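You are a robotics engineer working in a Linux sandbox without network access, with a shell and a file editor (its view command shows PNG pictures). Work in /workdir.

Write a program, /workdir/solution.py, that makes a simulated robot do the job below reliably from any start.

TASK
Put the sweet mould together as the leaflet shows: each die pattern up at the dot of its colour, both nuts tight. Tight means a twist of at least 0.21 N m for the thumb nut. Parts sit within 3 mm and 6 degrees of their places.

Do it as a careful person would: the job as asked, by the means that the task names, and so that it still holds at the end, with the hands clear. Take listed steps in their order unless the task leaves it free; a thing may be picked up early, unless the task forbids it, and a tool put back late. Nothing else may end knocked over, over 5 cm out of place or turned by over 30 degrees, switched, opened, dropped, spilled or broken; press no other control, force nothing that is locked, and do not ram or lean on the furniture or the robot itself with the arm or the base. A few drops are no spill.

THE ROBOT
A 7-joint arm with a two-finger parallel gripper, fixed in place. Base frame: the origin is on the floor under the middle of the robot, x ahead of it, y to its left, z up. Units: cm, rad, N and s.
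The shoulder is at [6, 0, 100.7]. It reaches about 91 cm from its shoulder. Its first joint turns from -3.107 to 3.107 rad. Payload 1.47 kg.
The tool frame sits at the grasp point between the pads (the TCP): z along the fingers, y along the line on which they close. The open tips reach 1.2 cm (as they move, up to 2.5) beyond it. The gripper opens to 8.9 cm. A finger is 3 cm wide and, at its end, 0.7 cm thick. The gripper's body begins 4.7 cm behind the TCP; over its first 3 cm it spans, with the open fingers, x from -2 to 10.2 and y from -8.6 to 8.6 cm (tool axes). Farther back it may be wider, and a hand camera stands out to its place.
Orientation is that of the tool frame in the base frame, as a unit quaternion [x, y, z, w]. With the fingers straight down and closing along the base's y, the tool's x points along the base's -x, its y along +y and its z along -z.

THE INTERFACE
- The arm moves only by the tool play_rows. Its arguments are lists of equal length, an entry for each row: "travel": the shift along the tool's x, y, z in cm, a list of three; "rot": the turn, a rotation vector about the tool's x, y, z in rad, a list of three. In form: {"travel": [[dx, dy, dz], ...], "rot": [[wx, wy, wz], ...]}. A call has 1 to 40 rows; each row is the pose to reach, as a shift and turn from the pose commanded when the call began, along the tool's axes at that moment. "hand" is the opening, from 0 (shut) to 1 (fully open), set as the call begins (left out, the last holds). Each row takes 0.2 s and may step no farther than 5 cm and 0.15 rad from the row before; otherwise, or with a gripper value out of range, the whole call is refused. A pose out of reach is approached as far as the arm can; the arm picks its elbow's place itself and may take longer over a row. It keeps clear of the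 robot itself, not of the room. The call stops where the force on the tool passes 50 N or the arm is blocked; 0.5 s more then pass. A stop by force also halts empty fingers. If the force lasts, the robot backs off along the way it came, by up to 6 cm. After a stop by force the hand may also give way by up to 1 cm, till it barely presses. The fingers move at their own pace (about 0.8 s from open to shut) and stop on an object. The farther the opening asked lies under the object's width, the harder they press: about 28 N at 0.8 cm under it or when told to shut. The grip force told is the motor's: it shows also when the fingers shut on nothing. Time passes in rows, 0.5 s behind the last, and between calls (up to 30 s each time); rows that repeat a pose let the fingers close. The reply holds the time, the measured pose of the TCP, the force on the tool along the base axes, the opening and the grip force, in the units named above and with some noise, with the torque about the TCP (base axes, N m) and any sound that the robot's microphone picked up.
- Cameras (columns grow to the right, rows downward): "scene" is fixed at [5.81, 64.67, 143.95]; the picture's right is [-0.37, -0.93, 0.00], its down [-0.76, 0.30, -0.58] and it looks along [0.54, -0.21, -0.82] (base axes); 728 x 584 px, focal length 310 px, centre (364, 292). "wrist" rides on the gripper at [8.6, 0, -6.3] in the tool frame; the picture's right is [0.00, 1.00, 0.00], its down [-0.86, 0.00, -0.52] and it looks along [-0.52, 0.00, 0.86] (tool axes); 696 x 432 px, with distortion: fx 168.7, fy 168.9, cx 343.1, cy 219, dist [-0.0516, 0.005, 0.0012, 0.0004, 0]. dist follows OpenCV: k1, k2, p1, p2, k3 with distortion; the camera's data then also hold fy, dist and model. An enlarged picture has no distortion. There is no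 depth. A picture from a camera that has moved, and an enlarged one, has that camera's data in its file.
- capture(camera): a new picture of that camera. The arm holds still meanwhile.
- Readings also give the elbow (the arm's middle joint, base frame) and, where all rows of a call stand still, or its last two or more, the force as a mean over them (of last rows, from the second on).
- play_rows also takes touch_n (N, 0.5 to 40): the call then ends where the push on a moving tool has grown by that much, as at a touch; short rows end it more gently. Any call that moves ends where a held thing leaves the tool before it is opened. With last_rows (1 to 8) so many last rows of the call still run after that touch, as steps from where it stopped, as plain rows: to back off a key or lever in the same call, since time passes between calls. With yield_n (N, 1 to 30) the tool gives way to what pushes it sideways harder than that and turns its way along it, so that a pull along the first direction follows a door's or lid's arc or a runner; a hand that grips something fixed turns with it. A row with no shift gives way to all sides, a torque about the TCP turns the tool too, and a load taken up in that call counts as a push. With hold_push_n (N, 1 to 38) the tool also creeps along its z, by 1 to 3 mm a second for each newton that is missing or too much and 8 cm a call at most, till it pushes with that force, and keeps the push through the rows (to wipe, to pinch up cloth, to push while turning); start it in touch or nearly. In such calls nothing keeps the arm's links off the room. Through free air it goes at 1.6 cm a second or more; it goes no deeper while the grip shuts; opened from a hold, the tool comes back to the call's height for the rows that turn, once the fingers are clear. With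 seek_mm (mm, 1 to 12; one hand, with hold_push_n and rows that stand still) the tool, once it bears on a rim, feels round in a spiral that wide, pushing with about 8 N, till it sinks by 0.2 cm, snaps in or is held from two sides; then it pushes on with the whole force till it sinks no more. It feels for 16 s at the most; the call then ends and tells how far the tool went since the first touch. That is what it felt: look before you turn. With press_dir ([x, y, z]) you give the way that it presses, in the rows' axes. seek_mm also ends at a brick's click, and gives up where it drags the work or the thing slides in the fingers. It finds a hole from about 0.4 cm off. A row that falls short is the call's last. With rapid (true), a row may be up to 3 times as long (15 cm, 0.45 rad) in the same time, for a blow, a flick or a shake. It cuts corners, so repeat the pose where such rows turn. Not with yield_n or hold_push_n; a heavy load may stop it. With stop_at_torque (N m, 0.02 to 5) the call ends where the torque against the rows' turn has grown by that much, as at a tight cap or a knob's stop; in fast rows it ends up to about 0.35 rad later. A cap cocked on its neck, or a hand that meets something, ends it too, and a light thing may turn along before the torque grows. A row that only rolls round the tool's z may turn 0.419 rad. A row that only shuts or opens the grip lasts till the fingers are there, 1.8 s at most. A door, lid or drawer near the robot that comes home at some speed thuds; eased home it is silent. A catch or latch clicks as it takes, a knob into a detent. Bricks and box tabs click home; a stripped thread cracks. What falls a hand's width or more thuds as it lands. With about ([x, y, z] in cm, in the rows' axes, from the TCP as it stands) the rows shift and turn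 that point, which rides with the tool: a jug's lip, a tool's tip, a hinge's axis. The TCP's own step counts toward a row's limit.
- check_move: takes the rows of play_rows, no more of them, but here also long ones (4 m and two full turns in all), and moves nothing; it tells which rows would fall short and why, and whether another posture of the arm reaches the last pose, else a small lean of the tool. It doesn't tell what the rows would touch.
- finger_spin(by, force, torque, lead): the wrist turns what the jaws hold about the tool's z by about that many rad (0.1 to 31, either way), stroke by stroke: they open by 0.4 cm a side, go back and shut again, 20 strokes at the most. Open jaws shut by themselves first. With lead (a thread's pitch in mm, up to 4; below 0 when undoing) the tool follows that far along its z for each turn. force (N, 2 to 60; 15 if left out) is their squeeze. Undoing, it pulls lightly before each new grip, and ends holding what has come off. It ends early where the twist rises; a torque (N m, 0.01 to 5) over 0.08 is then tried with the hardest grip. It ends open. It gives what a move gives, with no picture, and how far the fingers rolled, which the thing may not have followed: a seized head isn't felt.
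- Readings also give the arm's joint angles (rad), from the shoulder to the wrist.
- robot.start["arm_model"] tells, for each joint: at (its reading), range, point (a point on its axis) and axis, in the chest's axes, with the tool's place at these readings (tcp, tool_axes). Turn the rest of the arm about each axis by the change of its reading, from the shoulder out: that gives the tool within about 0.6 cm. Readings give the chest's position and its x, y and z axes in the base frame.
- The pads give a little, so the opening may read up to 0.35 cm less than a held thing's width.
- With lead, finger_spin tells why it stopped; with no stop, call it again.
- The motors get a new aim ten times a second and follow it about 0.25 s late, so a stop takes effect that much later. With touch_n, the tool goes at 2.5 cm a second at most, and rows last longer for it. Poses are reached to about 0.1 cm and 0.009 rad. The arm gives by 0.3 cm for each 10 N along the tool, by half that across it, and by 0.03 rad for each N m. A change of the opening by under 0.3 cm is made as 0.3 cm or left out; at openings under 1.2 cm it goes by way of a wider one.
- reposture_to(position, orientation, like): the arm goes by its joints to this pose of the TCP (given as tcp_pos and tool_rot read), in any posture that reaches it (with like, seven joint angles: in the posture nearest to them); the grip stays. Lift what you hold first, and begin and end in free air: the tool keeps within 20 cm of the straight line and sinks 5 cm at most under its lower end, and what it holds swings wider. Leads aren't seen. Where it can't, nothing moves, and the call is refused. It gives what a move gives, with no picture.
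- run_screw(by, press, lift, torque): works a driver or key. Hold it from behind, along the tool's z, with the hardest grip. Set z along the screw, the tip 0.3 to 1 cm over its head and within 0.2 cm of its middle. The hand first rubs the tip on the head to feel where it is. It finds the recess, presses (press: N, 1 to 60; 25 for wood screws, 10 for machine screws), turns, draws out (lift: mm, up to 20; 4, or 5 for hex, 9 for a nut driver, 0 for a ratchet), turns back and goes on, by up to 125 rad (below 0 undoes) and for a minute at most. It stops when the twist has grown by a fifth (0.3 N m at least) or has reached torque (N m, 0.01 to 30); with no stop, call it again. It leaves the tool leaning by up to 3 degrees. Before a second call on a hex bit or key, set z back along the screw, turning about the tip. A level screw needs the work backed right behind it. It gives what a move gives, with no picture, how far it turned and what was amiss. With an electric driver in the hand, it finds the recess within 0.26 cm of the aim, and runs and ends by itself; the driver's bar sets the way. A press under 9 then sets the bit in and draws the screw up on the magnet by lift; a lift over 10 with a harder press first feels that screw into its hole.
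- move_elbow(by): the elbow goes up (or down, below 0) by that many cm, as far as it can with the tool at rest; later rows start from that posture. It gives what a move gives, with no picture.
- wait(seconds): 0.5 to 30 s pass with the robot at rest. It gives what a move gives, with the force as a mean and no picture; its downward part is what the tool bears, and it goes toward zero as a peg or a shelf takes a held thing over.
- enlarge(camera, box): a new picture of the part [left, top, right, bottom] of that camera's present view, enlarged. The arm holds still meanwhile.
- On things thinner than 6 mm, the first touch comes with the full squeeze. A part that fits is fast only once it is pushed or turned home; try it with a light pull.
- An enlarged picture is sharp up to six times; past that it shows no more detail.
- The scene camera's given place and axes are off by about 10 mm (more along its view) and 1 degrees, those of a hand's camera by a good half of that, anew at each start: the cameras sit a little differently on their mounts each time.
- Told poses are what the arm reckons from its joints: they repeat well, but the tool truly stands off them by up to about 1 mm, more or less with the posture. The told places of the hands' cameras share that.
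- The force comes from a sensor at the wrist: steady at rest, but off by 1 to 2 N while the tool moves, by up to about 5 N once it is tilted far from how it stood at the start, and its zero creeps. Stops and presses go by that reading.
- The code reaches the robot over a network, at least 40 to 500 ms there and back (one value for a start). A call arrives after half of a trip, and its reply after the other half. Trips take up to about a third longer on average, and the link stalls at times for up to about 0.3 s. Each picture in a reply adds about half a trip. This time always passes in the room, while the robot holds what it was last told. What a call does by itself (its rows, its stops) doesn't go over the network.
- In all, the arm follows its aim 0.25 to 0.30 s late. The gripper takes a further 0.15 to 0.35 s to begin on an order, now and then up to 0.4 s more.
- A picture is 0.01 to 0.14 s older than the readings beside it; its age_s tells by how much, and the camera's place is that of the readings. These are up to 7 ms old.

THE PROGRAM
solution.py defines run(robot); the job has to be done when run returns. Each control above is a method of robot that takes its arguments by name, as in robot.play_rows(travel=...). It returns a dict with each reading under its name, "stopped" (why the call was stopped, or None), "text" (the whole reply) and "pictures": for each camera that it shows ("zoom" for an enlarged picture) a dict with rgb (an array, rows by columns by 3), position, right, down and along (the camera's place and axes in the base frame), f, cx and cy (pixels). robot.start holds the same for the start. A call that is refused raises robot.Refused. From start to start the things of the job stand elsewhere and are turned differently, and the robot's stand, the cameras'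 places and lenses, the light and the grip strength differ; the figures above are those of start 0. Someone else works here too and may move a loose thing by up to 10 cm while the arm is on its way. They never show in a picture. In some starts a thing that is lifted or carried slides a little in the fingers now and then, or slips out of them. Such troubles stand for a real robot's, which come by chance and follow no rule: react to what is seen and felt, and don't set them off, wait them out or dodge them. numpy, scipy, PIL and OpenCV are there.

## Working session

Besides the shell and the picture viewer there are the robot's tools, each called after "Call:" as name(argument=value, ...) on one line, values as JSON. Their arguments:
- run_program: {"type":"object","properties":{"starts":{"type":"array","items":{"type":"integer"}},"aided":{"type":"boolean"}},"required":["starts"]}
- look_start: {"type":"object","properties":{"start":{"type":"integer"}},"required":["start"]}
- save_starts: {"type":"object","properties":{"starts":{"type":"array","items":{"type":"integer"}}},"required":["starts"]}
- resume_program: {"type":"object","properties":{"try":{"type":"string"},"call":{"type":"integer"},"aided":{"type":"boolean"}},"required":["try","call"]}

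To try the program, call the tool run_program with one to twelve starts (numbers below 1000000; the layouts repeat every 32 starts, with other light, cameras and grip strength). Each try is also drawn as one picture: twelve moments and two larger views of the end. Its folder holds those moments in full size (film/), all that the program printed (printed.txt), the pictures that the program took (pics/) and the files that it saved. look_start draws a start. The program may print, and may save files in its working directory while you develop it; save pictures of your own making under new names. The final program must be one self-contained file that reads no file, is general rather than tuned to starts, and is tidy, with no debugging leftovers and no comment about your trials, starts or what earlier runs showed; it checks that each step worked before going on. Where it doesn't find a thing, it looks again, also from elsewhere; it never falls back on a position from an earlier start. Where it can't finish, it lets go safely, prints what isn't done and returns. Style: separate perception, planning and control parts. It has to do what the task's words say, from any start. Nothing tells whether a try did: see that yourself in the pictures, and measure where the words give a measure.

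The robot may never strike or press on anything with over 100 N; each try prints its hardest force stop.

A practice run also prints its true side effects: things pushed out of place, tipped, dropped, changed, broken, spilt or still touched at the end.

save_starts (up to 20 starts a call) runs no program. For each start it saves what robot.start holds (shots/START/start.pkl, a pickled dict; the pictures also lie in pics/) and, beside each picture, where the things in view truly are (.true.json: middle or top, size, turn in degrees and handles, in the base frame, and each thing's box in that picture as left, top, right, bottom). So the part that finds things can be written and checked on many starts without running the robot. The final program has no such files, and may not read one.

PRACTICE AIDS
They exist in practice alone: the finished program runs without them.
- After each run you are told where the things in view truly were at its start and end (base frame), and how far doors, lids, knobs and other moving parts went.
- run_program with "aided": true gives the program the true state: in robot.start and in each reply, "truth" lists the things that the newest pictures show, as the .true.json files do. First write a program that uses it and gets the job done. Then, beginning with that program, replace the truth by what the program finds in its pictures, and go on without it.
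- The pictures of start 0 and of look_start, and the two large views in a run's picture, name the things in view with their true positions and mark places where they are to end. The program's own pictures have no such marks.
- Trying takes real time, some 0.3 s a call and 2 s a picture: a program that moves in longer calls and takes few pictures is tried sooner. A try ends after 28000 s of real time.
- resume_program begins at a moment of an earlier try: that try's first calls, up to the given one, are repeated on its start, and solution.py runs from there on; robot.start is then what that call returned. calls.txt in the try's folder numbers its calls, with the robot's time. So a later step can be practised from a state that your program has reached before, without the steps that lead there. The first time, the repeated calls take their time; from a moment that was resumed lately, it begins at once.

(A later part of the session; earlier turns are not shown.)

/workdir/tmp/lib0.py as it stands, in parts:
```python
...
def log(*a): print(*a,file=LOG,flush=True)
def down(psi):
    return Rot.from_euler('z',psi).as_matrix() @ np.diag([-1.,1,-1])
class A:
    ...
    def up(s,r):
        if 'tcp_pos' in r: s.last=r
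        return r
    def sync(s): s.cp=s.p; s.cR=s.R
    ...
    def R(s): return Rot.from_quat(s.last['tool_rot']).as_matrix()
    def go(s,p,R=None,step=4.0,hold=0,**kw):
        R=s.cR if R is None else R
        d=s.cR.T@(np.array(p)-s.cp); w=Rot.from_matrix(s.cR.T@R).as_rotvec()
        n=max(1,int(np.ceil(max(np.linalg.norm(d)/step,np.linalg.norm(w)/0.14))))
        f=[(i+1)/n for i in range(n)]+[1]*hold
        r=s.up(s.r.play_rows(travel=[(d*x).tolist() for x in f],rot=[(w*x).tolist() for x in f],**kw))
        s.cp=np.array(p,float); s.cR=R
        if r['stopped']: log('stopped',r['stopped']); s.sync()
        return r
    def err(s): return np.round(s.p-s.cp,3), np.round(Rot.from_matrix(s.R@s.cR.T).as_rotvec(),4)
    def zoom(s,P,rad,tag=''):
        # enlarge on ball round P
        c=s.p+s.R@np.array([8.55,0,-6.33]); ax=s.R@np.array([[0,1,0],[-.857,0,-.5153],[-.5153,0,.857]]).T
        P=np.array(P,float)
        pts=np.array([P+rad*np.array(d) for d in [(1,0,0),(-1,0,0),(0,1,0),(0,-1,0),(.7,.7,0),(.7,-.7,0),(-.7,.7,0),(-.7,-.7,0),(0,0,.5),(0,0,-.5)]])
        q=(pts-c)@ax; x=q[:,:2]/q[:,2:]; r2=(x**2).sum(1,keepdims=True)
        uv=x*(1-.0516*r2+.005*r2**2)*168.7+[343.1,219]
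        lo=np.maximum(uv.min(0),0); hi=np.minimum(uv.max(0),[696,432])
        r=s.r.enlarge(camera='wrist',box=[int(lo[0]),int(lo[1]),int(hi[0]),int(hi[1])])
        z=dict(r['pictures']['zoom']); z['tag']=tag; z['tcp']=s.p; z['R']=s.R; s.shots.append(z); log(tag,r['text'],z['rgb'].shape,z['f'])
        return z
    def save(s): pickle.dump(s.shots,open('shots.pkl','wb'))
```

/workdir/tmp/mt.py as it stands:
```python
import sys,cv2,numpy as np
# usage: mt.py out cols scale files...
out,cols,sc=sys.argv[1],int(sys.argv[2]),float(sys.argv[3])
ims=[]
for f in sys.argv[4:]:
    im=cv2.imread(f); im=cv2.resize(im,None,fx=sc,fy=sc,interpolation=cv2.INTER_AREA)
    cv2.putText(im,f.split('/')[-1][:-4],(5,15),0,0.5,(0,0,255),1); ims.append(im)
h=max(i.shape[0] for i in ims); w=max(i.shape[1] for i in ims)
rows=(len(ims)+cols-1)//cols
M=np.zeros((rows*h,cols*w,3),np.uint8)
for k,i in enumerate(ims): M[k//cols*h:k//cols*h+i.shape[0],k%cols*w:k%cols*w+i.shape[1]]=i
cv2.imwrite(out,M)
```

View /workdir/tmp/a.png

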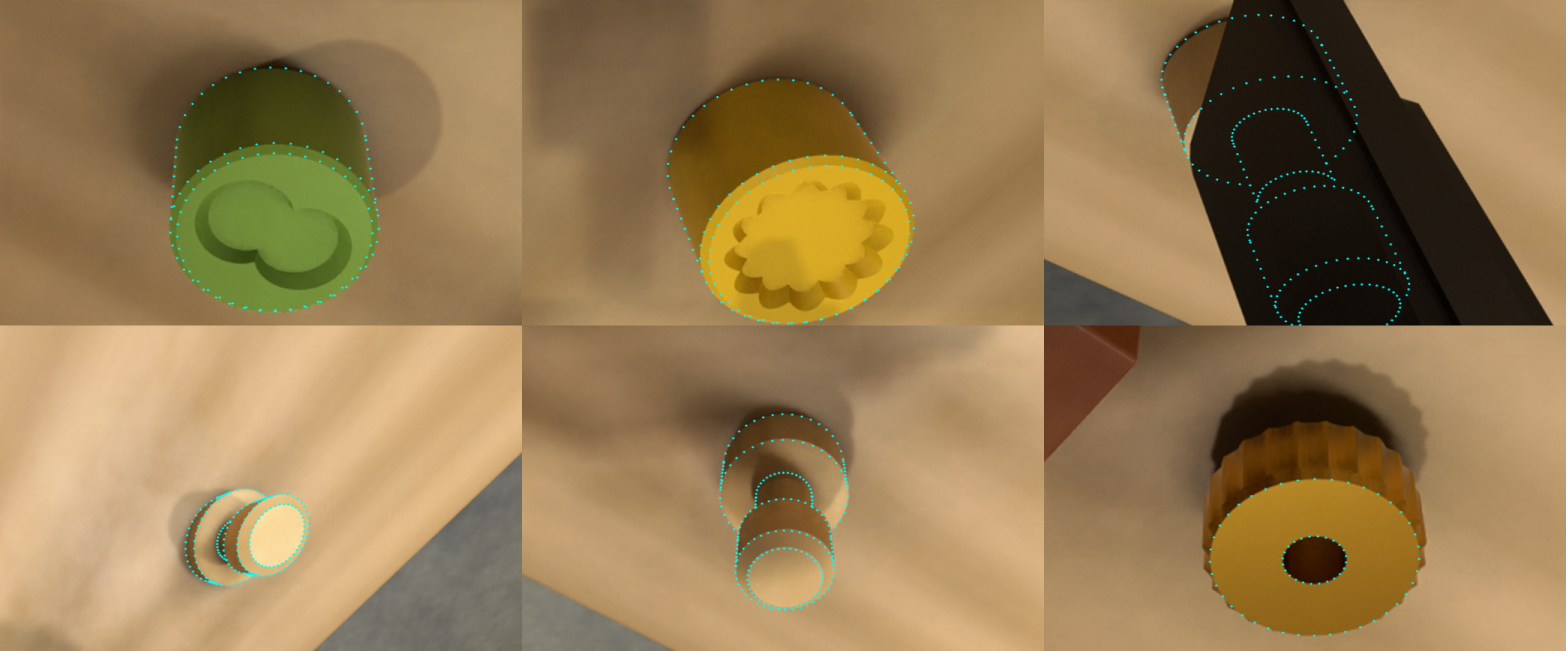

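```bash
cd /workdir; cat >> tmp/lib0.py <<'E'
def st(a,tag=''):
    r=a.last; log(tag,'t',r['t'],'p',r['tcp_pos'],'F',r['ft_force'],r.get('mean force',''),'T',r['wrist_torque'],'w',r['width'],'g',r['finger_force'],'|',r['stopped'],'|',[l for l in r['text'].split('\n') if l.split(':')[0] not in('t','tcp_pos','tool_rot','ft_force','mean force','wrist_torque','width','finger_force','joint angles','elbow','chest position','chest axes',"joints allow a turn about the tool's z of")])
B=np.array([38.70,40.76]); BA=-0.7864; U=np.array([np.cos(BA),np.sin(BA)])
def D(d): return down(np.radians(d))
E
cat tmp/lib0.py > solution.py; cat >> solution.py <<'E'
def run(robot):
    a=A(robot)
    a.go([22,44,90],D(-45))
    for i in range(8):
        a.go([22+.04*i,44+.04*i,90]); z=a.zoom([17.8,47.9,76],3,'q'); log(a.cp,a.p,z['position'],z['position']-a.p,z['along'])
    a.go([10,52,90],D(-45))
    for w in (8.88,7,5.4,3.6,2.4,1.0):
        a.go([10,52,78],hand=w/8.88,hold=4); a.go([10,52,74],step=.15,touch_n=3); st(a,'touch %.1f'%w)
        a.up(robot.wait(seconds=.5)); st(a)
        a.go([10,52,78]); log(a.err())
    a.go([10,52,86],hand=.6); a.go([17.8,47.9,86]); a.go([17.8,47.9,77.85]); st(a,'at die'); robot.capture(camera='wrist')
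    a.go(a.cp,hand=.3); st(a,'grip'); a.zoom([17.8,47.9,76],3.5,'held')
    a.go([17.8,47.9,86]); st(a,'lift'); a.zoom([17.8,47.9,84],3.5,'held')
    a.go([*B,86]); a.go([*B,81.5]); st(a,'hover'); a.zoom([*B,78],6,'hover'); robot.capture(camera='wrist')
    a.go([*B,79.2],step=.1,touch_n=5); st(a,'ins')
    a.up(robot.wait(seconds=.5)); st(a); a.zoom([*B,78],4,'in')
    a.go(a.cp,hand=.6); st(a,'open'); a.go([*B,86]); a.zoom([*B,78],4,'after')
    a.save()
E
```

```text
(no output)
```

Call:
run_program(starts=[1], aided=true)

```text
start 1: the program ran to its end; ended at 85 s after 60 calls; force stops 0; side effects: none; picture: runs/005_start1/film.png
truly, at the start (base frame, cm): pink die middle [3.6, 56.7, 75.4], turned 26.0 degrees; green die middle [17.8, 47.9, 75.4], turned 139.0 degrees; yellow die middle [19.1, 56.8, 75.4], turned -150.0 degrees; mould plate middle [29.9, 31.6, 75.5], turned -49.0 degrees; wooden pusher middle [43.0, 49.0, 76.8], turned 16.0 degrees; wooden pusher middle [60.2, 27.7, 76.8], turned 120.0 degrees; wooden pusher middle [49.8, 11.8, 76.8], turned 123.0 degrees; thumb nut middle [41.5, 19.5, 74.9], turned -1.0 degrees; thumb nut middle [55.0, 30.8, 74.9], turned 52.0 degrees; mould leaflet middle [57.9, 59.8, 87.3], turned -45.0 degrees
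truly, at the end (base frame, cm): pink die middle [3.6, 56.7, 75.4], turned 26.0 degrees; green die middle [38.7, 40.8, 77.0], turned 139.0 degrees; yellow die middle [19.1, 56.8, 75.4], turned -150.0 degrees; mould plate middle [29.9, 31.6, 75.5], turned -49.0 degrees; wooden pusher middle [43.0, 49.0, 76.8], turned 16.0 degrees; wooden pusher middle [60.2, 27.7, 76.8], turned 120.0 degrees; wooden pusher middle [49.8, 11.8, 76.8], turned 123.0 degrees; thumb nut middle [41.5, 19.5, 74.9], turned -1.0 degrees; thumb nut middle [55.0, 30.8, 74.9], turned 52.0 degrees; mould leaflet middle [57.9, 59.8, 87.3], turned -45.0 degrees
```

```bash
cd /workdir; d=$(ls -d runs/* | tail -1); echo $d; grep -v "times; it" $d/log.txt | cut -c1-300;  python3 tmp/mt.py tmp/a.png 3 0.7 $(ls $d/pics/*.png | tail -7 | grep -v xx | tail -6)
```

```text
runs/005_start1
[22. 44. 90.] [21.99 43.99 89.99] [15.8  50.02 96.27] [-6.19  6.03  6.28] [ 0.369 -0.367 -0.854]
[22.04 44.04 90.  ] [22.06 44.08 89.98] [15.88 50.12 96.26] [-6.18  6.04  6.28] [ 0.368 -0.367 -0.854]
[22.08 44.08 90.  ] [22.06 44.07 89.98] [15.88 50.12 96.26] [-6.18  6.05  6.28] [ 0.368 -0.367 -0.854]
[22.12 44.12 90.  ] [22.13 44.16 89.97] [15.92 50.19 96.26] [-6.21  6.03  6.29] [ 0.368 -0.367 -0.854]
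[22.16 44.16 90.  ] [22.16 44.24 89.97] [16.01 50.28 96.26] [-6.15  6.04  6.29] [ 0.368 -0.367 -0.854]
[22.2 44.2 90. ] [22.16 44.24 89.97] [16.   50.27 96.26] [-6.16  6.03  6.29] [ 0.369 -0.367 -0.854]
[22.24 44.24 90.  ] [22.23 44.32 89.97] [16.05 50.37 96.25] [-6.18  6.05  6.28] [ 0.368 -0.367 -0.854]
[22.28 44.28 90.  ] [22.23 44.32 89.97] [16.05 50.36 96.25] [-6.18  6.04  6.28] [ 0.369 -0.367 -0.854]
stopped stopped in row 21: the force on the tool changed by as much as was asked; the commanded pose now lies on the row's line, as far along as the tool got
touch 8.9 t 21.0 p [10.0, 52.06, 75.22] F [0.4, -0.2, 0.6]  T [0.01, 0.06, 0.02] w 8.88 g 0.0 | stopped in row 21: the force on the tool changed by as much as was asked; the commanded pose now lies on the row's line, as far along as the tool got | ["stopped in row 21: the force on the tool changed b
 t 22.2 p [9.99, 52.07, 75.23] F [0.3, -0.2, 0.4] [0.35, -0.18, 0.36] T [0.03, 0.06, 0.01] w 8.88 g 0.0 | None | []
(array([ 0.04, -0.1 ,  0.03]), array([ 0.002,  0.004, -0.   ]))
stopped stopped in row 16: the force on the tool changed by as much as was asked; the commanded pose now lies on the row's line, as far along as the tool got
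touch 7.0 t 29.5 p [10.07, 51.99, 75.85] F [0.4, -0.3, 0.7]  T [0.04, 0.05, 0.01] w 7.01 g 0.3 | stopped in row 16: the force on the tool changed by as much as was asked; the commanded pose now lies on the row's line, as far along as the tool got | ["stopped in row 16: the force on the tool changed 
 t 30.7 p [10.06, 51.99, 75.85] F [0.4, -0.4, 0.5] [0.43, -0.33, 0.54] T [0.06, 0.06, 0.01] w 7.01 g 0.0 | None | []
(array([-0.02, -0.03,  0.02]), array([0.001, 0.002, 0.   ]))
stopped stopped in row 14: the force on the tool changed by as much as was asked; the commanded pose now lies on the row's line, as far along as the tool got
touch 5.4 t 37.5 p [9.95, 51.99, 76.22] F [0.4, -0.3, 0.8]  T [0.05, 0.05, 0.0] w 5.4 g 0.0 | stopped in row 14: the force on the tool changed by as much as was asked; the commanded pose now lies on the row's line, as far along as the tool got | ["stopped in row 14: the force on the tool changed by 
 t 38.7 p [9.94, 51.99, 76.22] F [0.3, -0.3, 0.6] [0.29, -0.27, 0.6] T [0.05, 0.03, 0.01] w 5.4 g 0.1 | None | []
(array([ 0.04, -0.01,  0.  ]), array([0.001, 0.002, 0.   ]))
stopped stopped in row 12: the force on the tool changed by as much as was asked; the commanded pose now lies on the row's line, as far along as the tool got
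touch 3.6 t 45.0 p [9.97, 52.0, 76.45] F [0.1, 0.0, 0.6]  T [0.02, 0.02, 0.01] w 3.6 g 0.1 | stopped in row 12: the force on the tool changed by as much as was asked; the commanded pose now lies on the row's line, as far along as the tool got | ["stopped in row 12: the force on the tool changed by a
 t 46.2 p [9.97, 51.99, 76.45] F [0.1, -0.1, 0.4] [0.15, -0.06, 0.38] T [0.03, 0.03, 0.01] w 3.6 g 0.1 | None | []
(array([0.07, 0.02, 0.03]), array([0., 0., 0.]))
stopped stopped in row 12: the force on the tool changed by as much as was asked; the commanded pose now lies on the row's line, as far along as the tool got
touch 2.4 t 52.7 p [10.01, 52.03, 76.53] F [0.0, -0.1, 0.7]  T [-0.01, 0.0, 0.0] w 2.4 g 0.0 | stopped in row 12: the force on the tool changed by as much as was asked; the commanded pose now lies on the row's line, as far along as the tool got | ["stopped in row 12: the force on the tool changed by
 t 54.0 p [10.01, 52.04, 76.53] F [-0.1, 0.0, 0.4] [0.02, -0.04, 0.43] T [0.0, -0.01, 0.01] w 2.4 g 0.1 | None | []
(array([ 0.02, -0.06, -0.07]), array([0.001, 0.002, 0.   ]))
stopped stopped in row 12: the force on the tool changed by as much as was asked; the commanded pose now lies on the row's line, as far along as the tool got
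touch 1.0 t 60.5 p [10.03, 51.99, 76.5] F [-0.1, -0.6, 0.7]  T [0.08, -0.01, 0.0] w 1.01 g 0.0 | stopped in row 12: the force on the tool changed by as much as was asked; the commanded pose now lies on the row's line, as far along as the tool got | ["stopped in row 12: the force on the tool changed 
 t 61.8 p [10.03, 51.99, 76.5] F [-0.1, -0.7, 0.4] [-0.05, -0.61, 0.49] T [0.1, -0.01, 0.0] w 1.01 g 0.1 | None | []
(array([ 0.01, -0.05, -0.03]), array([0.001, 0.002, 0.002]))
at die t 67.3 p [17.76, 47.9, 77.77] F [0.3, -0.2, 0.3]  T [0.05, 0.04, 0.01] w 5.33 g 0.1 | None | []
grip t 69.0 p [17.76, 47.89, 77.91] F [0.0, -0.3, 0.6] [0.18, -0.29, 0.33] T [0.04, 0.04, 0.0] w 3.6 g 16.6 | None | []
lift t 70.6 p [17.81, 47.82, 86.0] F [0.0, -0.1, -0.5]  T [0.04, 0.0, 0.0] w 3.6 g 16.9 | None | []
hover t 74.1 p [38.76, 40.86, 81.5] F [0.1, -0.4, 0.0]  T [0.07, 0.02, 0.02] w 3.6 g 16.6 | None | []
stopped stopped in row 23: the force on the tool changed by as much as was asked; the commanded pose now lies on the row's line, as far along as the tool got
ins t 80.3 p [38.73, 40.81, 79.51] F [0.0, -0.3, 0.7]  T [0.05, 0.02, 0.01] w 3.6 g 16.5 | stopped in row 23: the force on the tool changed by as much as was asked; the commanded pose now lies on the row's line, as far along as the tool got | ["stopped in row 23: the force on the tool changed by as 
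 t 81.5 p [38.74, 40.81, 79.51] F [-0.1, -0.4, 0.5] [0.02, -0.4, 0.54] T [0.06, 0.01, 0.02] w 3.6 g 16.9 | None | []
open t 83.4 p [38.73, 40.81, 79.51] F [0.2, -0.3, 0.4] [0.12, -0.34, 0.37] T [0.07, 0.03, 0.01] w 5.35 g 0.1 | None | []
```

View /workdir/tmp/a.png

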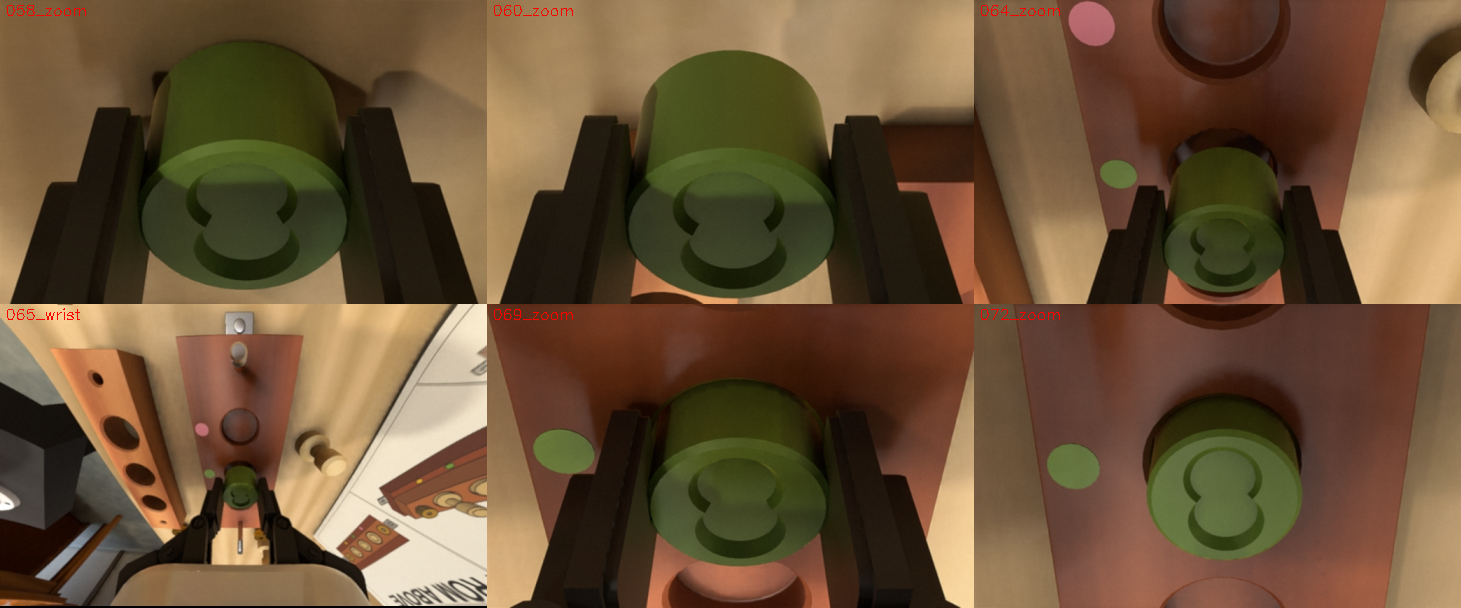

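```bash
cd /workdir; sed -i "s/r\['stopped'\],'|',\[l for l in r\['text'\].split('\\\\n') if l.split(':')\[0\] not in(/[l[:260] for l in r['text'].split('\\\\n') if l.split(':')[0] not in(/; s/log('stopped',r\['stopped'\]); //" tmp/lib0.py; sed -i "s/; log(tag,r\['text'\],z\['rgb'\].shape,z\['f'\])//" tmp/lib0.py
cat >> tmp/lib0.py <<'E'
def reach(w): return 2.53-5.5+np.sqrt(5.5**2-((w-1.8)/2)**2)
def near(a,p,R=None):
    a.go(p,R)
    for i in range(3):
        e=a.p-p
        if np.abs(e[:2]).max()<.04: break
        a.go(a.cp-.7*e*[1,1,0])
E
cat tmp/lib0.py > solution.py; cat >> solution.py <<'E'
def run(robot):
    a=A(robot); a.go([*B,86],D(-45))
    for src,k in (([3.6,56.7],-1),([19.1,56.8],1)):
        a.go([*src,86],hand=.6); a.go([*src,77.95]); a.go(a.cp,hand=.3); a.go([*src,86]); T=B+k*5.5*U
        a.go([*T,86]); near(a,[*T,81.5]); st(a,'hover'); a.go(a.cp-[0,0,2.4],step=.1,touch_n=5); st(a,'ins')
        a.go(a.cp,hand=.6); a.go([*T,86])
    P=[29.91,31.56]
    a.go([*P,86],D(-48.8),hand=.8); near(a,[*P,77.3]); a.go(a.cp,hand=.5); st(a,'grip plate'); robot.capture(camera='wrist')
    a.go([*P,86.5]); st(a,'lift'); a.go([*B,86.5],down(BA)); near(a,[*B,85.5]); st(a,'hover'); robot.capture(camera='wrist')
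    a.zoom([*(B-10.5*U),83],5,'plate'); a.zoom([*(B-5*U),83],11,'plate'); robot.enlarge(camera='scene',box=[200,290,400,420])
    a.go(a.cp-[0,0,5.8],step=.15,touch_n=8); st(a,'ins'); robot.capture(camera='wrist')
    a.go(a.cp,hand=.8); a.go([*B,88]); a.zoom([*B,80],14,'done')
    N=[41.53,19.48]
    a.go([*N,88],D(-45),hand=.5); near(a,[*N,77.0]); a.go(a.cp,hand=.24); st(a,'grip nut'); a.go([*N,87]); a.zoom([*N,85],3,'nut')
    T=B+10.5*U; a.go([*T,87]); near(a,[*T,85.2]); st(a,'hover'); a.zoom([*T,82],4,'nut'); robot.enlarge(camera='scene',box=[200,300,320,400])
    a.go(a.cp-[0,0,2.5],step=.1,touch_n=3); st(a,'touch');  a.zoom([*T,82],4,'nut')
    a.save()
E
```

```text
(no output)
```

Call:
resume_program(try="runs/005_start1", call=59, aided=true)

```text
start 1: the program ran to its end; ended at 171 s after 54 calls; force stops 0; side effects: sp nut0 is still touched; picture: runs/006_start1/film.png
truly, at the start (base frame, cm): pink die middle [3.6, 56.7, 75.4], turned 26.0 degrees; green die middle [17.8, 47.9, 75.4], turned 139.0 degrees; yellow die middle [19.1, 56.8, 75.4], turned -150.0 degrees; mould plate middle [29.9, 31.6, 75.5], turned -49.0 degrees; wooden pusher middle [43.0, 49.0, 76.8], turned 16.0 degrees; wooden pusher middle [60.2, 27.7, 76.8], turned 120.0 degrees; wooden pusher middle [49.8, 11.8, 76.8], turned 123.0 degrees; thumb nut middle [41.5, 19.5, 74.9], turned -1.0 degrees; thumb nut middle [55.0, 30.8, 74.9], turned 52.0 degrees; mould leaflet middle [57.9, 59.8, 87.3], turned -45.0 degrees
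truly, at the end (base frame, cm): pink die middle [34.8, 44.7, 77.0], turned 27.0 degrees; green die middle [38.7, 40.8, 77.0], turned 139.0 degrees; yellow die middle [42.6, 36.9, 77.0], turned -149.0 degrees; mould plate middle [38.7, 40.8, 78.3], turned -45.0 degrees; wooden pusher middle [43.0, 49.0, 76.8], turned 16.0 degrees; wooden pusher middle [60.2, 27.7, 76.8], turned 120.0 degrees; wooden pusher middle [49.8, 11.8, 76.8], turned 123.0 degrees; thumb nut middle [46.1, 33.4, 81.4], turned -1.0 degrees; thumb nut middle [55.0, 30.8, 74.9], turned 52.0 degrees; mould leaflet middle [57.9, 59.8, 87.3], turned -45.0 degrees
```

```bash
cd /workdir; d=$(ls -d runs/* | tail -1); echo $d; cut -c1-200 $d/log.txt ; tail -2 $d/calls.txt; python3 tmp/mt.py tmp/a.png 3 0.7 $(ls $d/pics/*.png | tail -10 | grep -v xx | tail -9)
```

```text
runs/006_start1
hover t 99.4 p [34.75, 44.64, 81.46] F [-0.2, -0.4, 0.0]  T [0.06, -0.03, 0.02] w 3.6 g 16.0 | []
ins t 105.4 p [34.8, 44.69, 79.39] F [-0.1, -0.4, 0.4]  T [0.05, 0.01, 0.02] w 3.6 g 16.4 | ["stopped in row 25: the force on the tool changed by as much as was asked; the commanded pose now lies on t
hover t 120.0 p [42.58, 36.83, 81.55] F [0.0, -0.2, -0.1]  T [0.03, 0.0, 0.02] w 3.55 g 19.2 | []
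ins t 125.8 p [42.64, 36.88, 79.57] F [0.2, -0.5, 0.5]  T [0.08, 0.03, 0.01] w 3.55 g 19.2 | ["stopped in row 25: the force on the tool changed by as much as was asked; the commanded pose now lies on 
grip plate t 133.8 p [29.91, 31.58, 77.28] F [-0.9, -1.0, 0.7] [-0.2, -0.68, 0.4] T [0.01, 0.02, 0.0] w 5.4 g 18.2 | []
lift t 135.5 p [29.85, 31.53, 86.5] F [-0.3, 0.1, -1.3]  T [0.0, -0.05, 0.0] w 5.4 g 18.7 | []
hover t 138.9 p [38.71, 40.79, 85.43] F [-0.1, -0.6, -1.3]  T [0.1, -0.01, 0.01] w 5.4 g 17.5 | []
ins t 148.7 p [38.7, 40.83, 80.08] F [-0.3, -0.6, 4.4]  T [0.04, 0.01, 0.07] w 5.4 g 18.5 | []
grip nut t 159.0 p [41.53, 19.52, 76.98] F [0.1, -0.3, -0.2] [0.17, -0.4, -0.21] T [0.05, 0.01, 0.01] w 3.0 g 19.7 | []
hover t 165.5 p [46.12, 33.36, 85.21] F [0.0, -0.4, -0.6]  T [0.06, 0.0, 0.01] w 3.0 g 19.8 | []
touch t 170.6 p [46.11, 33.37, 83.58] F [-0.2, -0.3, 0.3]  T [0.11, -0.06, 0.02] w 3.0 g 19.8 | ["stopped in row 18: the force on the tool changed by as much as was asked; the commanded pose now lies 
112 170.6 s play_rows
113 170.8 s enlarge
```

View /workdir/tmp/a.png

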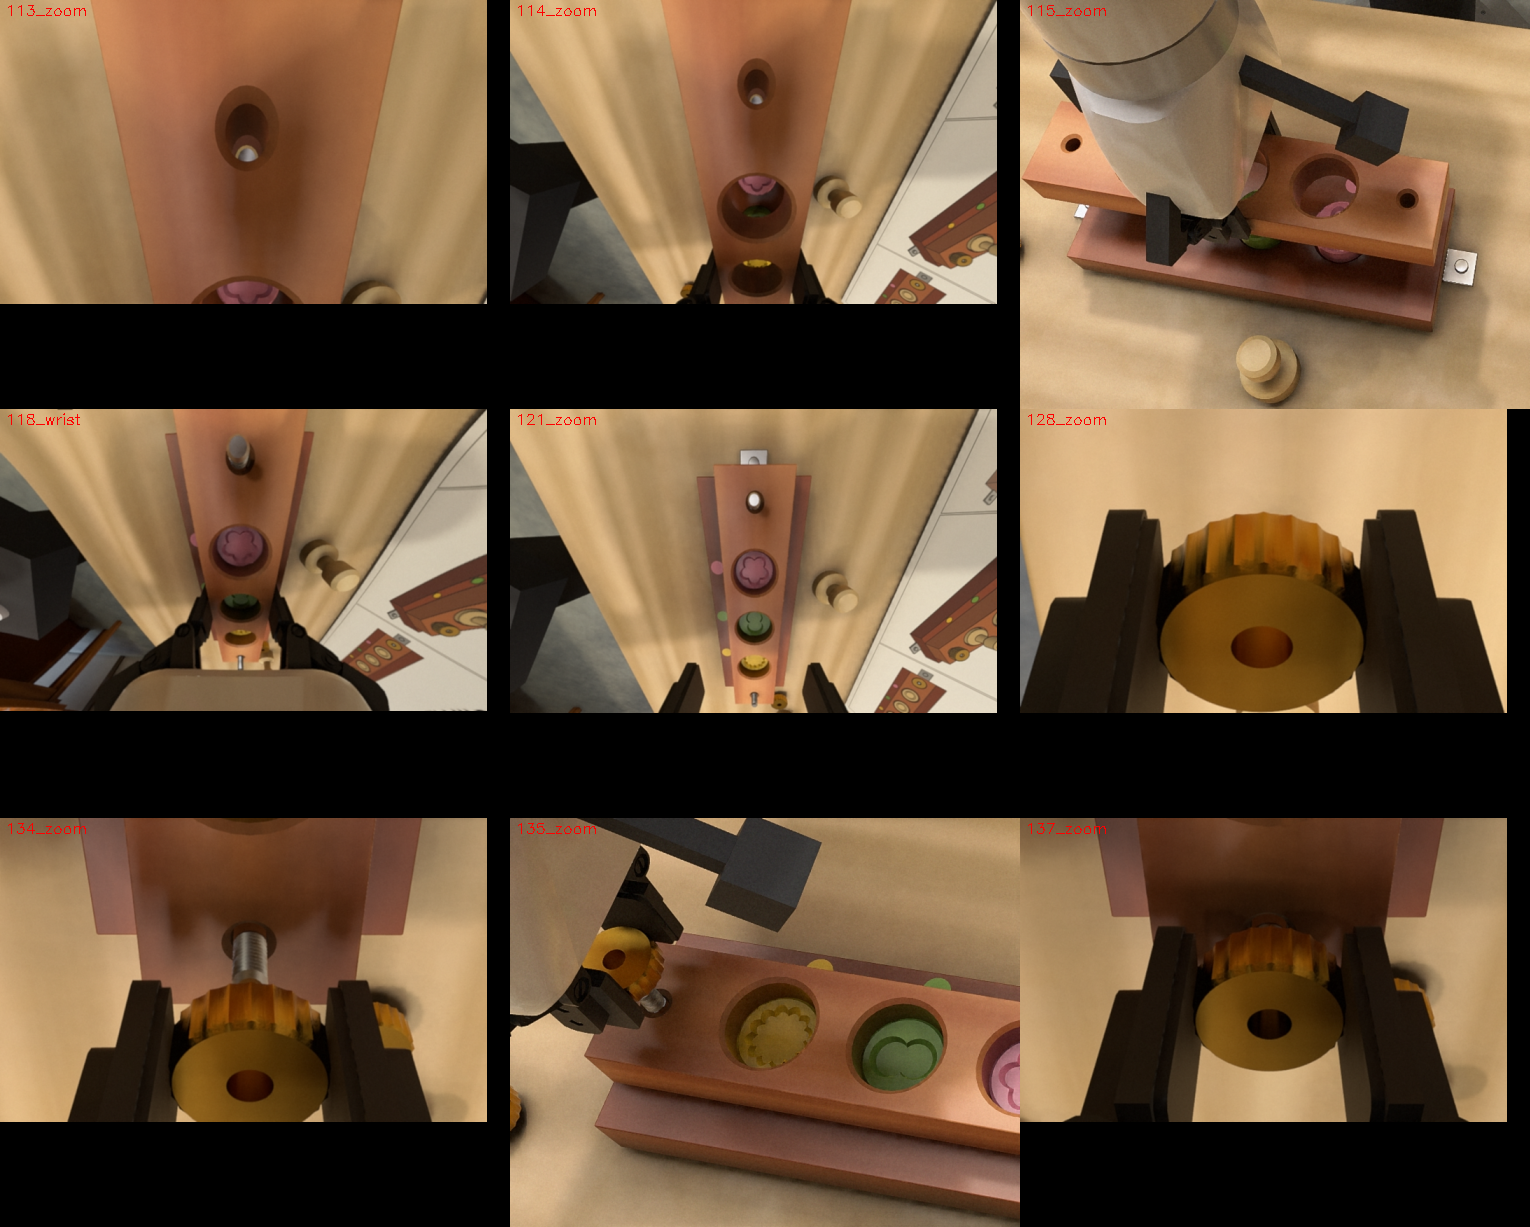

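```bash
cd /workdir; cat tmp/lib0.py > solution.py; cat >> solution.py <<'E'
def run(robot):
    robot.start=robot.wait(seconds=.5)
    a=A(robot); T=B+10.5*U
    log(a.last['joint angles'])
    for i in range(3):
        a.up(robot.finger_spin(by=31 if i else 6.28,lead=1.25,torque=.3)); a.sync(); st(a,'spin'); log(a.last['joint angles'],a.last["joints allow a turn about the tool's z of"]); a.zoom([*T,82],4,'nut')
        log([ (t['centre'],t['yaw']) for t in robot.capture(camera='wrist')['truth'] if 'nut' in t['name']])
E
```

```text
(no output)
```

Call:
resume_program(try="runs/006_start1", call=113, aided=true)

```text
start 1: the program crashed; ended at 191 s after 2 calls; force stops 0; side effects: sp nut0 on the floor; picture: runs/007_start1/film.png
truly, at the start (base frame, cm): pink die middle [3.6, 56.7, 75.4], turned 26.0 degrees; green die middle [17.8, 47.9, 75.4], turned 139.0 degrees; yellow die middle [19.1, 56.8, 75.4], turned -150.0 degrees; mould plate middle [29.9, 31.6, 75.5], turned -49.0 degrees; wooden pusher middle [43.0, 49.0, 76.8], turned 16.0 degrees; wooden pusher middle [60.2, 27.7, 76.8], turned 120.0 degrees; wooden pusher middle [49.8, 11.8, 76.8], turned 123.0 degrees; thumb nut middle [41.5, 19.5, 74.9], turned -1.0 degrees; thumb nut middle [55.0, 30.8, 74.9], turned 52.0 degrees; mould leaflet middle [57.9, 59.8, 87.3], turned -45.0 degrees
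truly, at the end (base frame, cm): pink die middle [24.4, 50.7, 75.4], turned 32.0 degrees; green die middle [38.7, 40.8, 77.0], turned 139.0 degrees; yellow die middle [42.5, 36.9, 77.0], turned -149.0 degrees; mould plate middle [38.6, 40.7, 78.3], turned -45.0 degrees; wooden pusher middle [43.0, 49.0, 76.8], turned 16.0 degrees; wooden pusher middle [60.2, 27.7, 76.8], turned 120.0 degrees; wooden pusher middle [49.8, 11.8, 76.8], turned 123.0 degrees; thumb nut middle [92.9, -95.3, 1.5], turned 72.0 degrees; thumb nut middle [55.0, 30.8, 74.9], turned 52.0 degrees; mould leaflet middle [57.9, 59.8, 87.3], turned -45.0 degrees
Traceback (most recent call last):
  File "solution.py", line 58, in run
    a.up(robot.finger_spin(by=31 if i else 6.28,lead=1.25,torque=.3)); a.sync(); st(a,'spin'); log(a.last['joint angles'],a.last["joints allow a turn about the tool's z of"]); a.zoom([*T,82],4,'nut')
                                                                                                                          ~~~~~~^^^^^^^^^^^^^^^^^^^^^^^^^^^^^^^^^^^^^^^^^^^^^
KeyError: "joints allow a turn about the tool's z of"
```

```bash
cd /workdir; d=$(ls -d runs/* | tail -1); echo $d; cut -c1-600 $d/log.txt ; tail -2 $d/calls.txt; python3 tmp/mt.py tmp/a.png 4 0.5 $d/film/*.png
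```

```text
runs/007_start1
[0.583, 0.309, 0.124, 2.011, -0.045, 0.826, -1.625]
spin t 191.1 p [45.63, 33.68, 84.9] F [0.0, -0.4, -0.3] [0.06, -0.41, -0.23] T [0.07, 0.0, 0.01] w 0.0 g 16.3 | ['heard: thud, thud, thud, thud', 'fingers rolled: 5.061', 'strokes: 2', 'stopped: the grip shut on nothing']
114 168.5 s wait
115 191.1 s finger_spin
```

View /workdir/tmp/a.png

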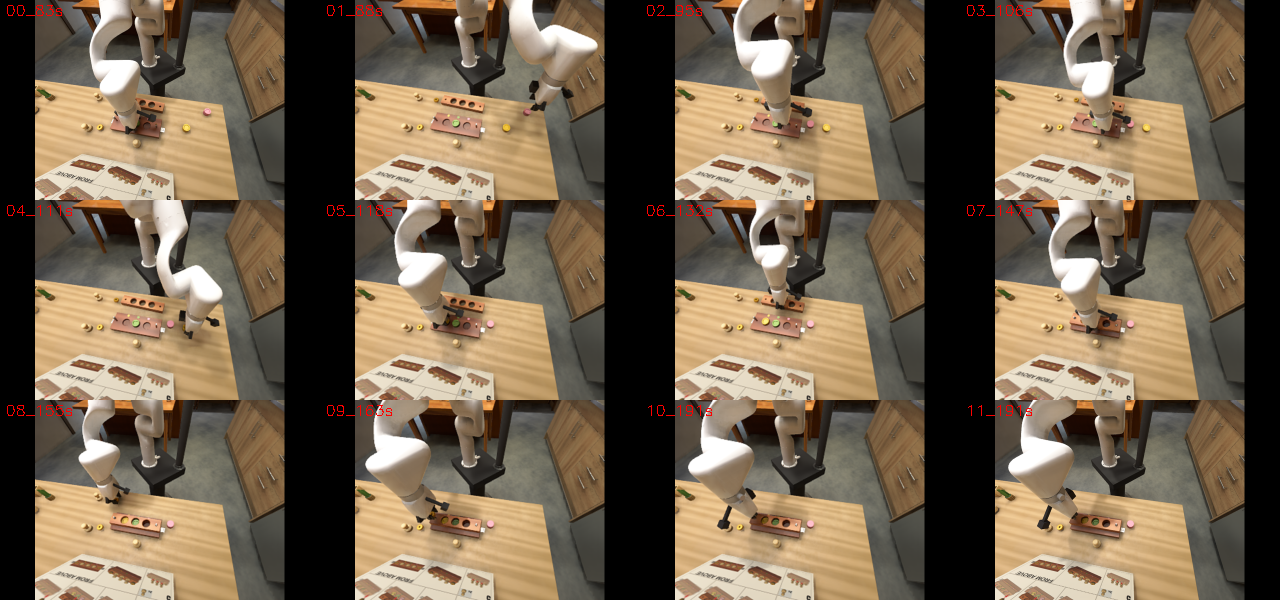

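```bash
cd /workdir; cat >> tmp/lib0.py <<'E'
def tr(robot,name):
    log('   truth',[(t['centre'],t['yaw'],t['tilt']) for t in robot.capture(camera='scene')['truth'] if name in t['name']])
def prep(robot,a):
    P=[29.91,31.56]
    a.go([*P,90],D(-48.8),hand=.8); near(a,[*P,77.3]); a.go(a.cp,hand=.5); st(a,'grip plate')
    a.go([*P,85.5]); a.go([*B,85.5],down(BA)); near(a,[*B,85.5]); st(a,'hover')
    a.go(a.cp-[0,0,5.8],step=.15,touch_n=8); st(a,'ins')
    a.go(a.cp,hand=.8); a.go([*B,88])
    N=[41.53,19.48]
    a.go([*N,88],D(-45),hand=.5); near(a,[*N,77.0]); a.go(a.cp,hand=.24); st(a,'grip nut'); a.go([*N,85.2])
    T=B+10.5*U; near(a,[*T,85.2]); st(a,'hover')
    a.go(a.cp-[0,0,2.5],step=.1,touch_n=3); st(a,'touch')
E
cat tmp/lib0.py > solution.py; cat >> solution.py <<'E'
def run(robot):
    a=A(robot); T=B+10.5*U; prep(robot,a); tr(robot,'nut')
    for i in range(3):
        a.up(robot.finger_spin(by=31 if i else 6.28,lead=1.25,torque=.3)); a.sync(); st(a,'spin'); log(a.last['joint angles']); a.zoom([*T,82],4,'nut')
        tr(robot,'nut')
E
```

```text
(no output)
```

Call:
run_program(starts=[1], aided=true)

```text
start 1: the program ran to its end; ended at 203 s after 29 calls; force stops 0; side effects: none; picture: runs/008_start1/film.png
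truly, at the start (base frame, cm): pink die middle [3.6, 56.7, 75.4], turned 26.0 degrees; green die middle [17.8, 47.9, 75.4], turned 139.0 degrees; yellow die middle [19.1, 56.8, 75.4], turned -150.0 degrees; mould plate middle [29.9, 31.6, 75.5], turned -49.0 degrees; wooden pusher middle [43.0, 49.0, 76.8], turned 16.0 degrees; wooden pusher middle [60.2, 27.7, 76.8], turned 120.0 degrees; wooden pusher middle [49.8, 11.8, 76.8], turned 123.0 degrees; thumb nut middle [41.5, 19.5, 74.9], turned -1.0 degrees; thumb nut middle [55.0, 30.8, 74.9], turned 52.0 degrees; mould leaflet middle [57.9, 59.8, 87.3], turned -45.0 degrees
truly, at the end (base frame, cm): pink die middle [3.6, 56.7, 75.4], turned 26.0 degrees; green die middle [17.8, 47.9, 75.4], turned 139.0 degrees; yellow die middle [19.1, 56.8, 75.4], turned -150.0 degrees; mould plate middle [38.8, 40.8, 78.3], turned -45.0 degrees; wooden pusher middle [43.0, 49.0, 76.8], turned 16.0 degrees; wooden pusher middle [60.2, 27.7, 76.8], turned 120.0 degrees; thumb nut middle [46.1, 33.4, 80.7], turned -15.0 degrees; thumb nut middle [55.0, 30.8, 74.9], turned 52.0 degrees; mould leaflet middle [57.9, 59.8, 87.3], turned -45.0 degrees
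```

```bash
cd /workdir; d=$(ls -d runs/* | tail -1); echo $d; cut -c1-600 $d/log.txt ; tail -14 $d/calls.txt; python3 tmp/mt.py tmp/a.png 3 0.6 $d/pics/*zoom.png
```

```text
runs/008_start1
grip plate t 8.2 p [29.9, 31.59, 77.28] F [-0.1, -0.2, -0.2] [0.12, -0.14, 0.06] T [-0.05, -0.02, -0.02] w 5.4 g 17.6 | []
hover t 12.3 p [38.67, 40.76, 85.48] F [0.0, 0.1, -1.7] [-0.01, 0.17, -1.69] T [0.0, 0.0, 0.01] w 5.4 g 16.8 | []
ins t 21.1 p [38.74, 40.83, 80.09] F [-0.2, -0.8, 0.9]  T [-0.02, -0.02, -0.02] w 5.4 g 17.2 | ["stopped in row 39: the force on the tool changed by as much as was asked; the commanded pose now lies on the row's line, as far along as the tool got"]
grip nut t 30.3 p [41.54, 19.47, 77.02] F [0.3, -0.2, 0.1] [0.35, -0.23, 0.13] T [0.06, 0.05, 0.01] w 3.0 g 19.5 | []
hover t 33.3 p [46.09, 33.36, 85.2] F [0.2, 0.1, -0.8]  T [-0.01, 0.03, 0.01] w 3.0 g 20.3 | []
touch t 37.8 p [46.13, 33.33, 83.59] F [0.3, 0.2, 0.6]  T [0.08, -0.02, 0.01] w 3.0 g 19.7 | ["stopped in row 19: the force on the tool changed by as much as was asked; the commanded pose now lies on the row's line, as far along as the tool got"]
   truth [([46.1, 33.4, 81.4], -1.0, 0), ([55.0, 30.8, 74.9], 52.0, 0)]
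spin t 58.2 p [46.11, 33.36, 83.52] F [0.1, -0.3, -0.2] [0.0, -0.17, -0.09] T [0.06, 0.02, 0.0] w 4.51 g 0.1 | ['fingers rolled: 6.283', 'strokes: 3']
[1.014, 0.36, -0.34, 2.002, 0.166, 0.81, 1.36]
   truth [([46.1, 33.4, 81.3], -1.0, 0), ([55.0, 30.8, 74.9], 52.0, 0)]
spin t 125.2 p [46.18, 33.33, 83.18] F [0.0, -0.4, 0.0] [0.02, -0.51, 0.17] T [0.07, 0.0, 0.01] w 4.51 g 0.0 | ['fingers rolled: 17.628', 'strokes: 7']
[1.468, 0.504, -0.852, 1.983, 0.511, 0.881, 3.054]
   truth [([46.1, 33.4, 81.0], 68.0, 0), ([55.0, 30.8, 74.9], 52.0, 0)]
spin t 202.1 p [46.14, 33.36, 82.86] F [0.0, -0.1, -0.4] [-0.08, 0.04, -0.34] T [0.02, 0.01, 0.02] w 4.51 g 0.1 | ['fingers rolled: 14.923', 'strokes: 7']
[1.007, 0.368, -0.339, 2.011, 0.188, 0.787, 2.506]
   truth [([46.1, 33.4, 80.7], -15.0, 0), ([55.0, 30.8, 74.9], 52.0, 0)]
16 30.3 s play_rows
17 31.6 s play_rows
18 33.3 s play_rows
19 37.8 s play_rows
20 38.0 s capture
21 58.2 s finger_spin
22 58.5 s enlarge
23 58.8 s capture
24 125.2 s finger_spin
25 125.4 s enlarge
26 125.7 s capture
27 202.1 s finger_spin
28 202.3 s enlarge
29 202.7 s capture
```

View /workdir/tmp/a.png

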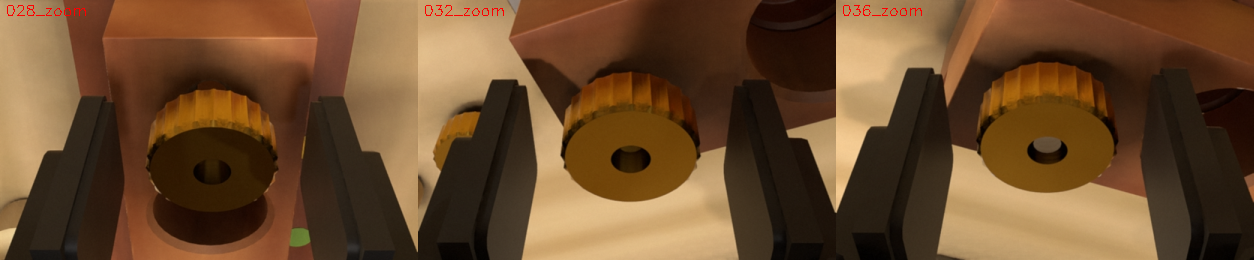

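```bash
cd /workdir; cat >> tmp/lib0.py <<'E'
def roll(a,ang,dz=0,step=.3,hold=0,**kw):
    n=max(1,int(np.ceil(abs(ang)/step))); f=[(i+1)/n for i in range(n)]+[1]*hold
    r=a.up(a.r.play_rows(travel=[[0,0,dz*x] for x in f],rot=[[0,0,ang*x] for x in f],**kw))
    if r['stopped']: a.sync()
    else: a.cp=a.cp+a.cR@[0,0,dz]; a.cR=a.cR@Rot.from_rotvec([0,0,ang]).as_matrix()
    return r
def yaw(a): return np.degrees(np.arctan2(-a.R[1,0],-a.R[0,0])).round(1)
E
cat tmp/lib0.py > solution.py; cat >> solution.py <<'E'
def run(robot):
    robot.start=robot.wait(seconds=.5)
    a=A(robot); T=B+10.5*U; st(a); tr(robot,'nut')
    roll(a,-3.0); near(a,[*T,82.9],D(yaw(a))); a.go(a.cp,hand=.2); st(a,'grip')
    for i in range(14):
        roll(a,.08,hold=2); log(yaw(a),a.last['wrist_torque'],a.last['ft_force']); 
        if i%3==0: tr(robot,'nut')
        if abs(a.last['wrist_torque'][2])>.4: break
    tr(robot,'nut'); a.go(a.cp,hand=.5); st(a,'open'); a.go([*T,87]); 
    N=[55.0,30.8]
    a.go([*N,87],D(-135),hand=.5); near(a,[*N,77.0]); a.go(a.cp,hand=.24); st(a,'grip nut'); a.go([*N,85.5])
    T=B-10.5*U; a.go([*T,85.5],D(-45)); near(a,[*T,85.2]); st(a,'hover')
    a.go(a.cp-[0,0,2.5],step=.1,touch_n=3); st(a,'touch')
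    for i in range(16):
        r=roll(a,3.0,dz=.125*3/6.283,stop_at_torque=.12); st(a,'turn'); log(yaw(a),a.last['joint angles']); tr(robot,'nut')
        if r['stopped']: break
        a.go(a.cp,hand=.45); roll(a,-3.0,step=.4); a.go(a.cp,hand=.24); st(a,'  regrip')
    for i in range(8):
        roll(a,.08,hold=2); log(yaw(a),a.last['wrist_torque'],a.last['ft_force']); 
        if abs(a.last['wrist_torque'][2])>.3: break
    tr(robot,'nut')
    a.go(a.cp,hand=.5); a.go([*T,87]); robot.capture(camera='wrist')
E
```

```text
(no output)
```

Call:
resume_program(try="runs/008_start1", call=29, aided=true)

```text
start 1: the program ran to its end; ended at 375 s after 111 calls; force stops 0; side effects: none; picture: runs/009_start1/film.png
truly, at the start (base frame, cm): pink die middle [3.6, 56.7, 75.4], turned 26.0 degrees; green die middle [17.8, 47.9, 75.4], turned 139.0 degrees; yellow die middle [19.1, 56.8, 75.4], turned -150.0 degrees; mould plate middle [29.9, 31.6, 75.5], turned -49.0 degrees; wooden pusher middle [43.0, 49.0, 76.8], turned 16.0 degrees; wooden pusher middle [60.2, 27.7, 76.8], turned 120.0 degrees; wooden pusher middle [49.8, 11.8, 76.8], turned 123.0 degrees; thumb nut middle [41.5, 19.5, 74.9], turned -1.0 degrees; thumb nut middle [55.0, 30.8, 74.9], turned 52.0 degrees; mould leaflet middle [57.9, 59.8, 87.3], turned -45.0 degrees
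truly, at the end (base frame, cm): pink die middle [3.6, 56.7, 75.4], turned 26.0 degrees; green die middle [17.8, 47.9, 75.4], turned 139.0 degrees; yellow die middle [19.1, 56.8, 75.4], turned -150.0 degrees; mould plate middle [38.8, 40.8, 78.3], turned -45.0 degrees; wooden pusher middle [43.0, 49.0, 76.8], turned 16.0 degrees; wooden pusher middle [60.2, 27.7, 76.8], turned 120.0 degrees; wooden pusher middle [49.8, 11.8, 76.8], turned 123.0 degrees; thumb nut middle [46.1, 33.4, 80.7], turned -17.0 degrees; thumb nut middle [31.3, 48.2, 80.7], turned 127.0 degrees; mould leaflet middle [57.9, 59.8, 87.3], turned -45.0 degrees
```

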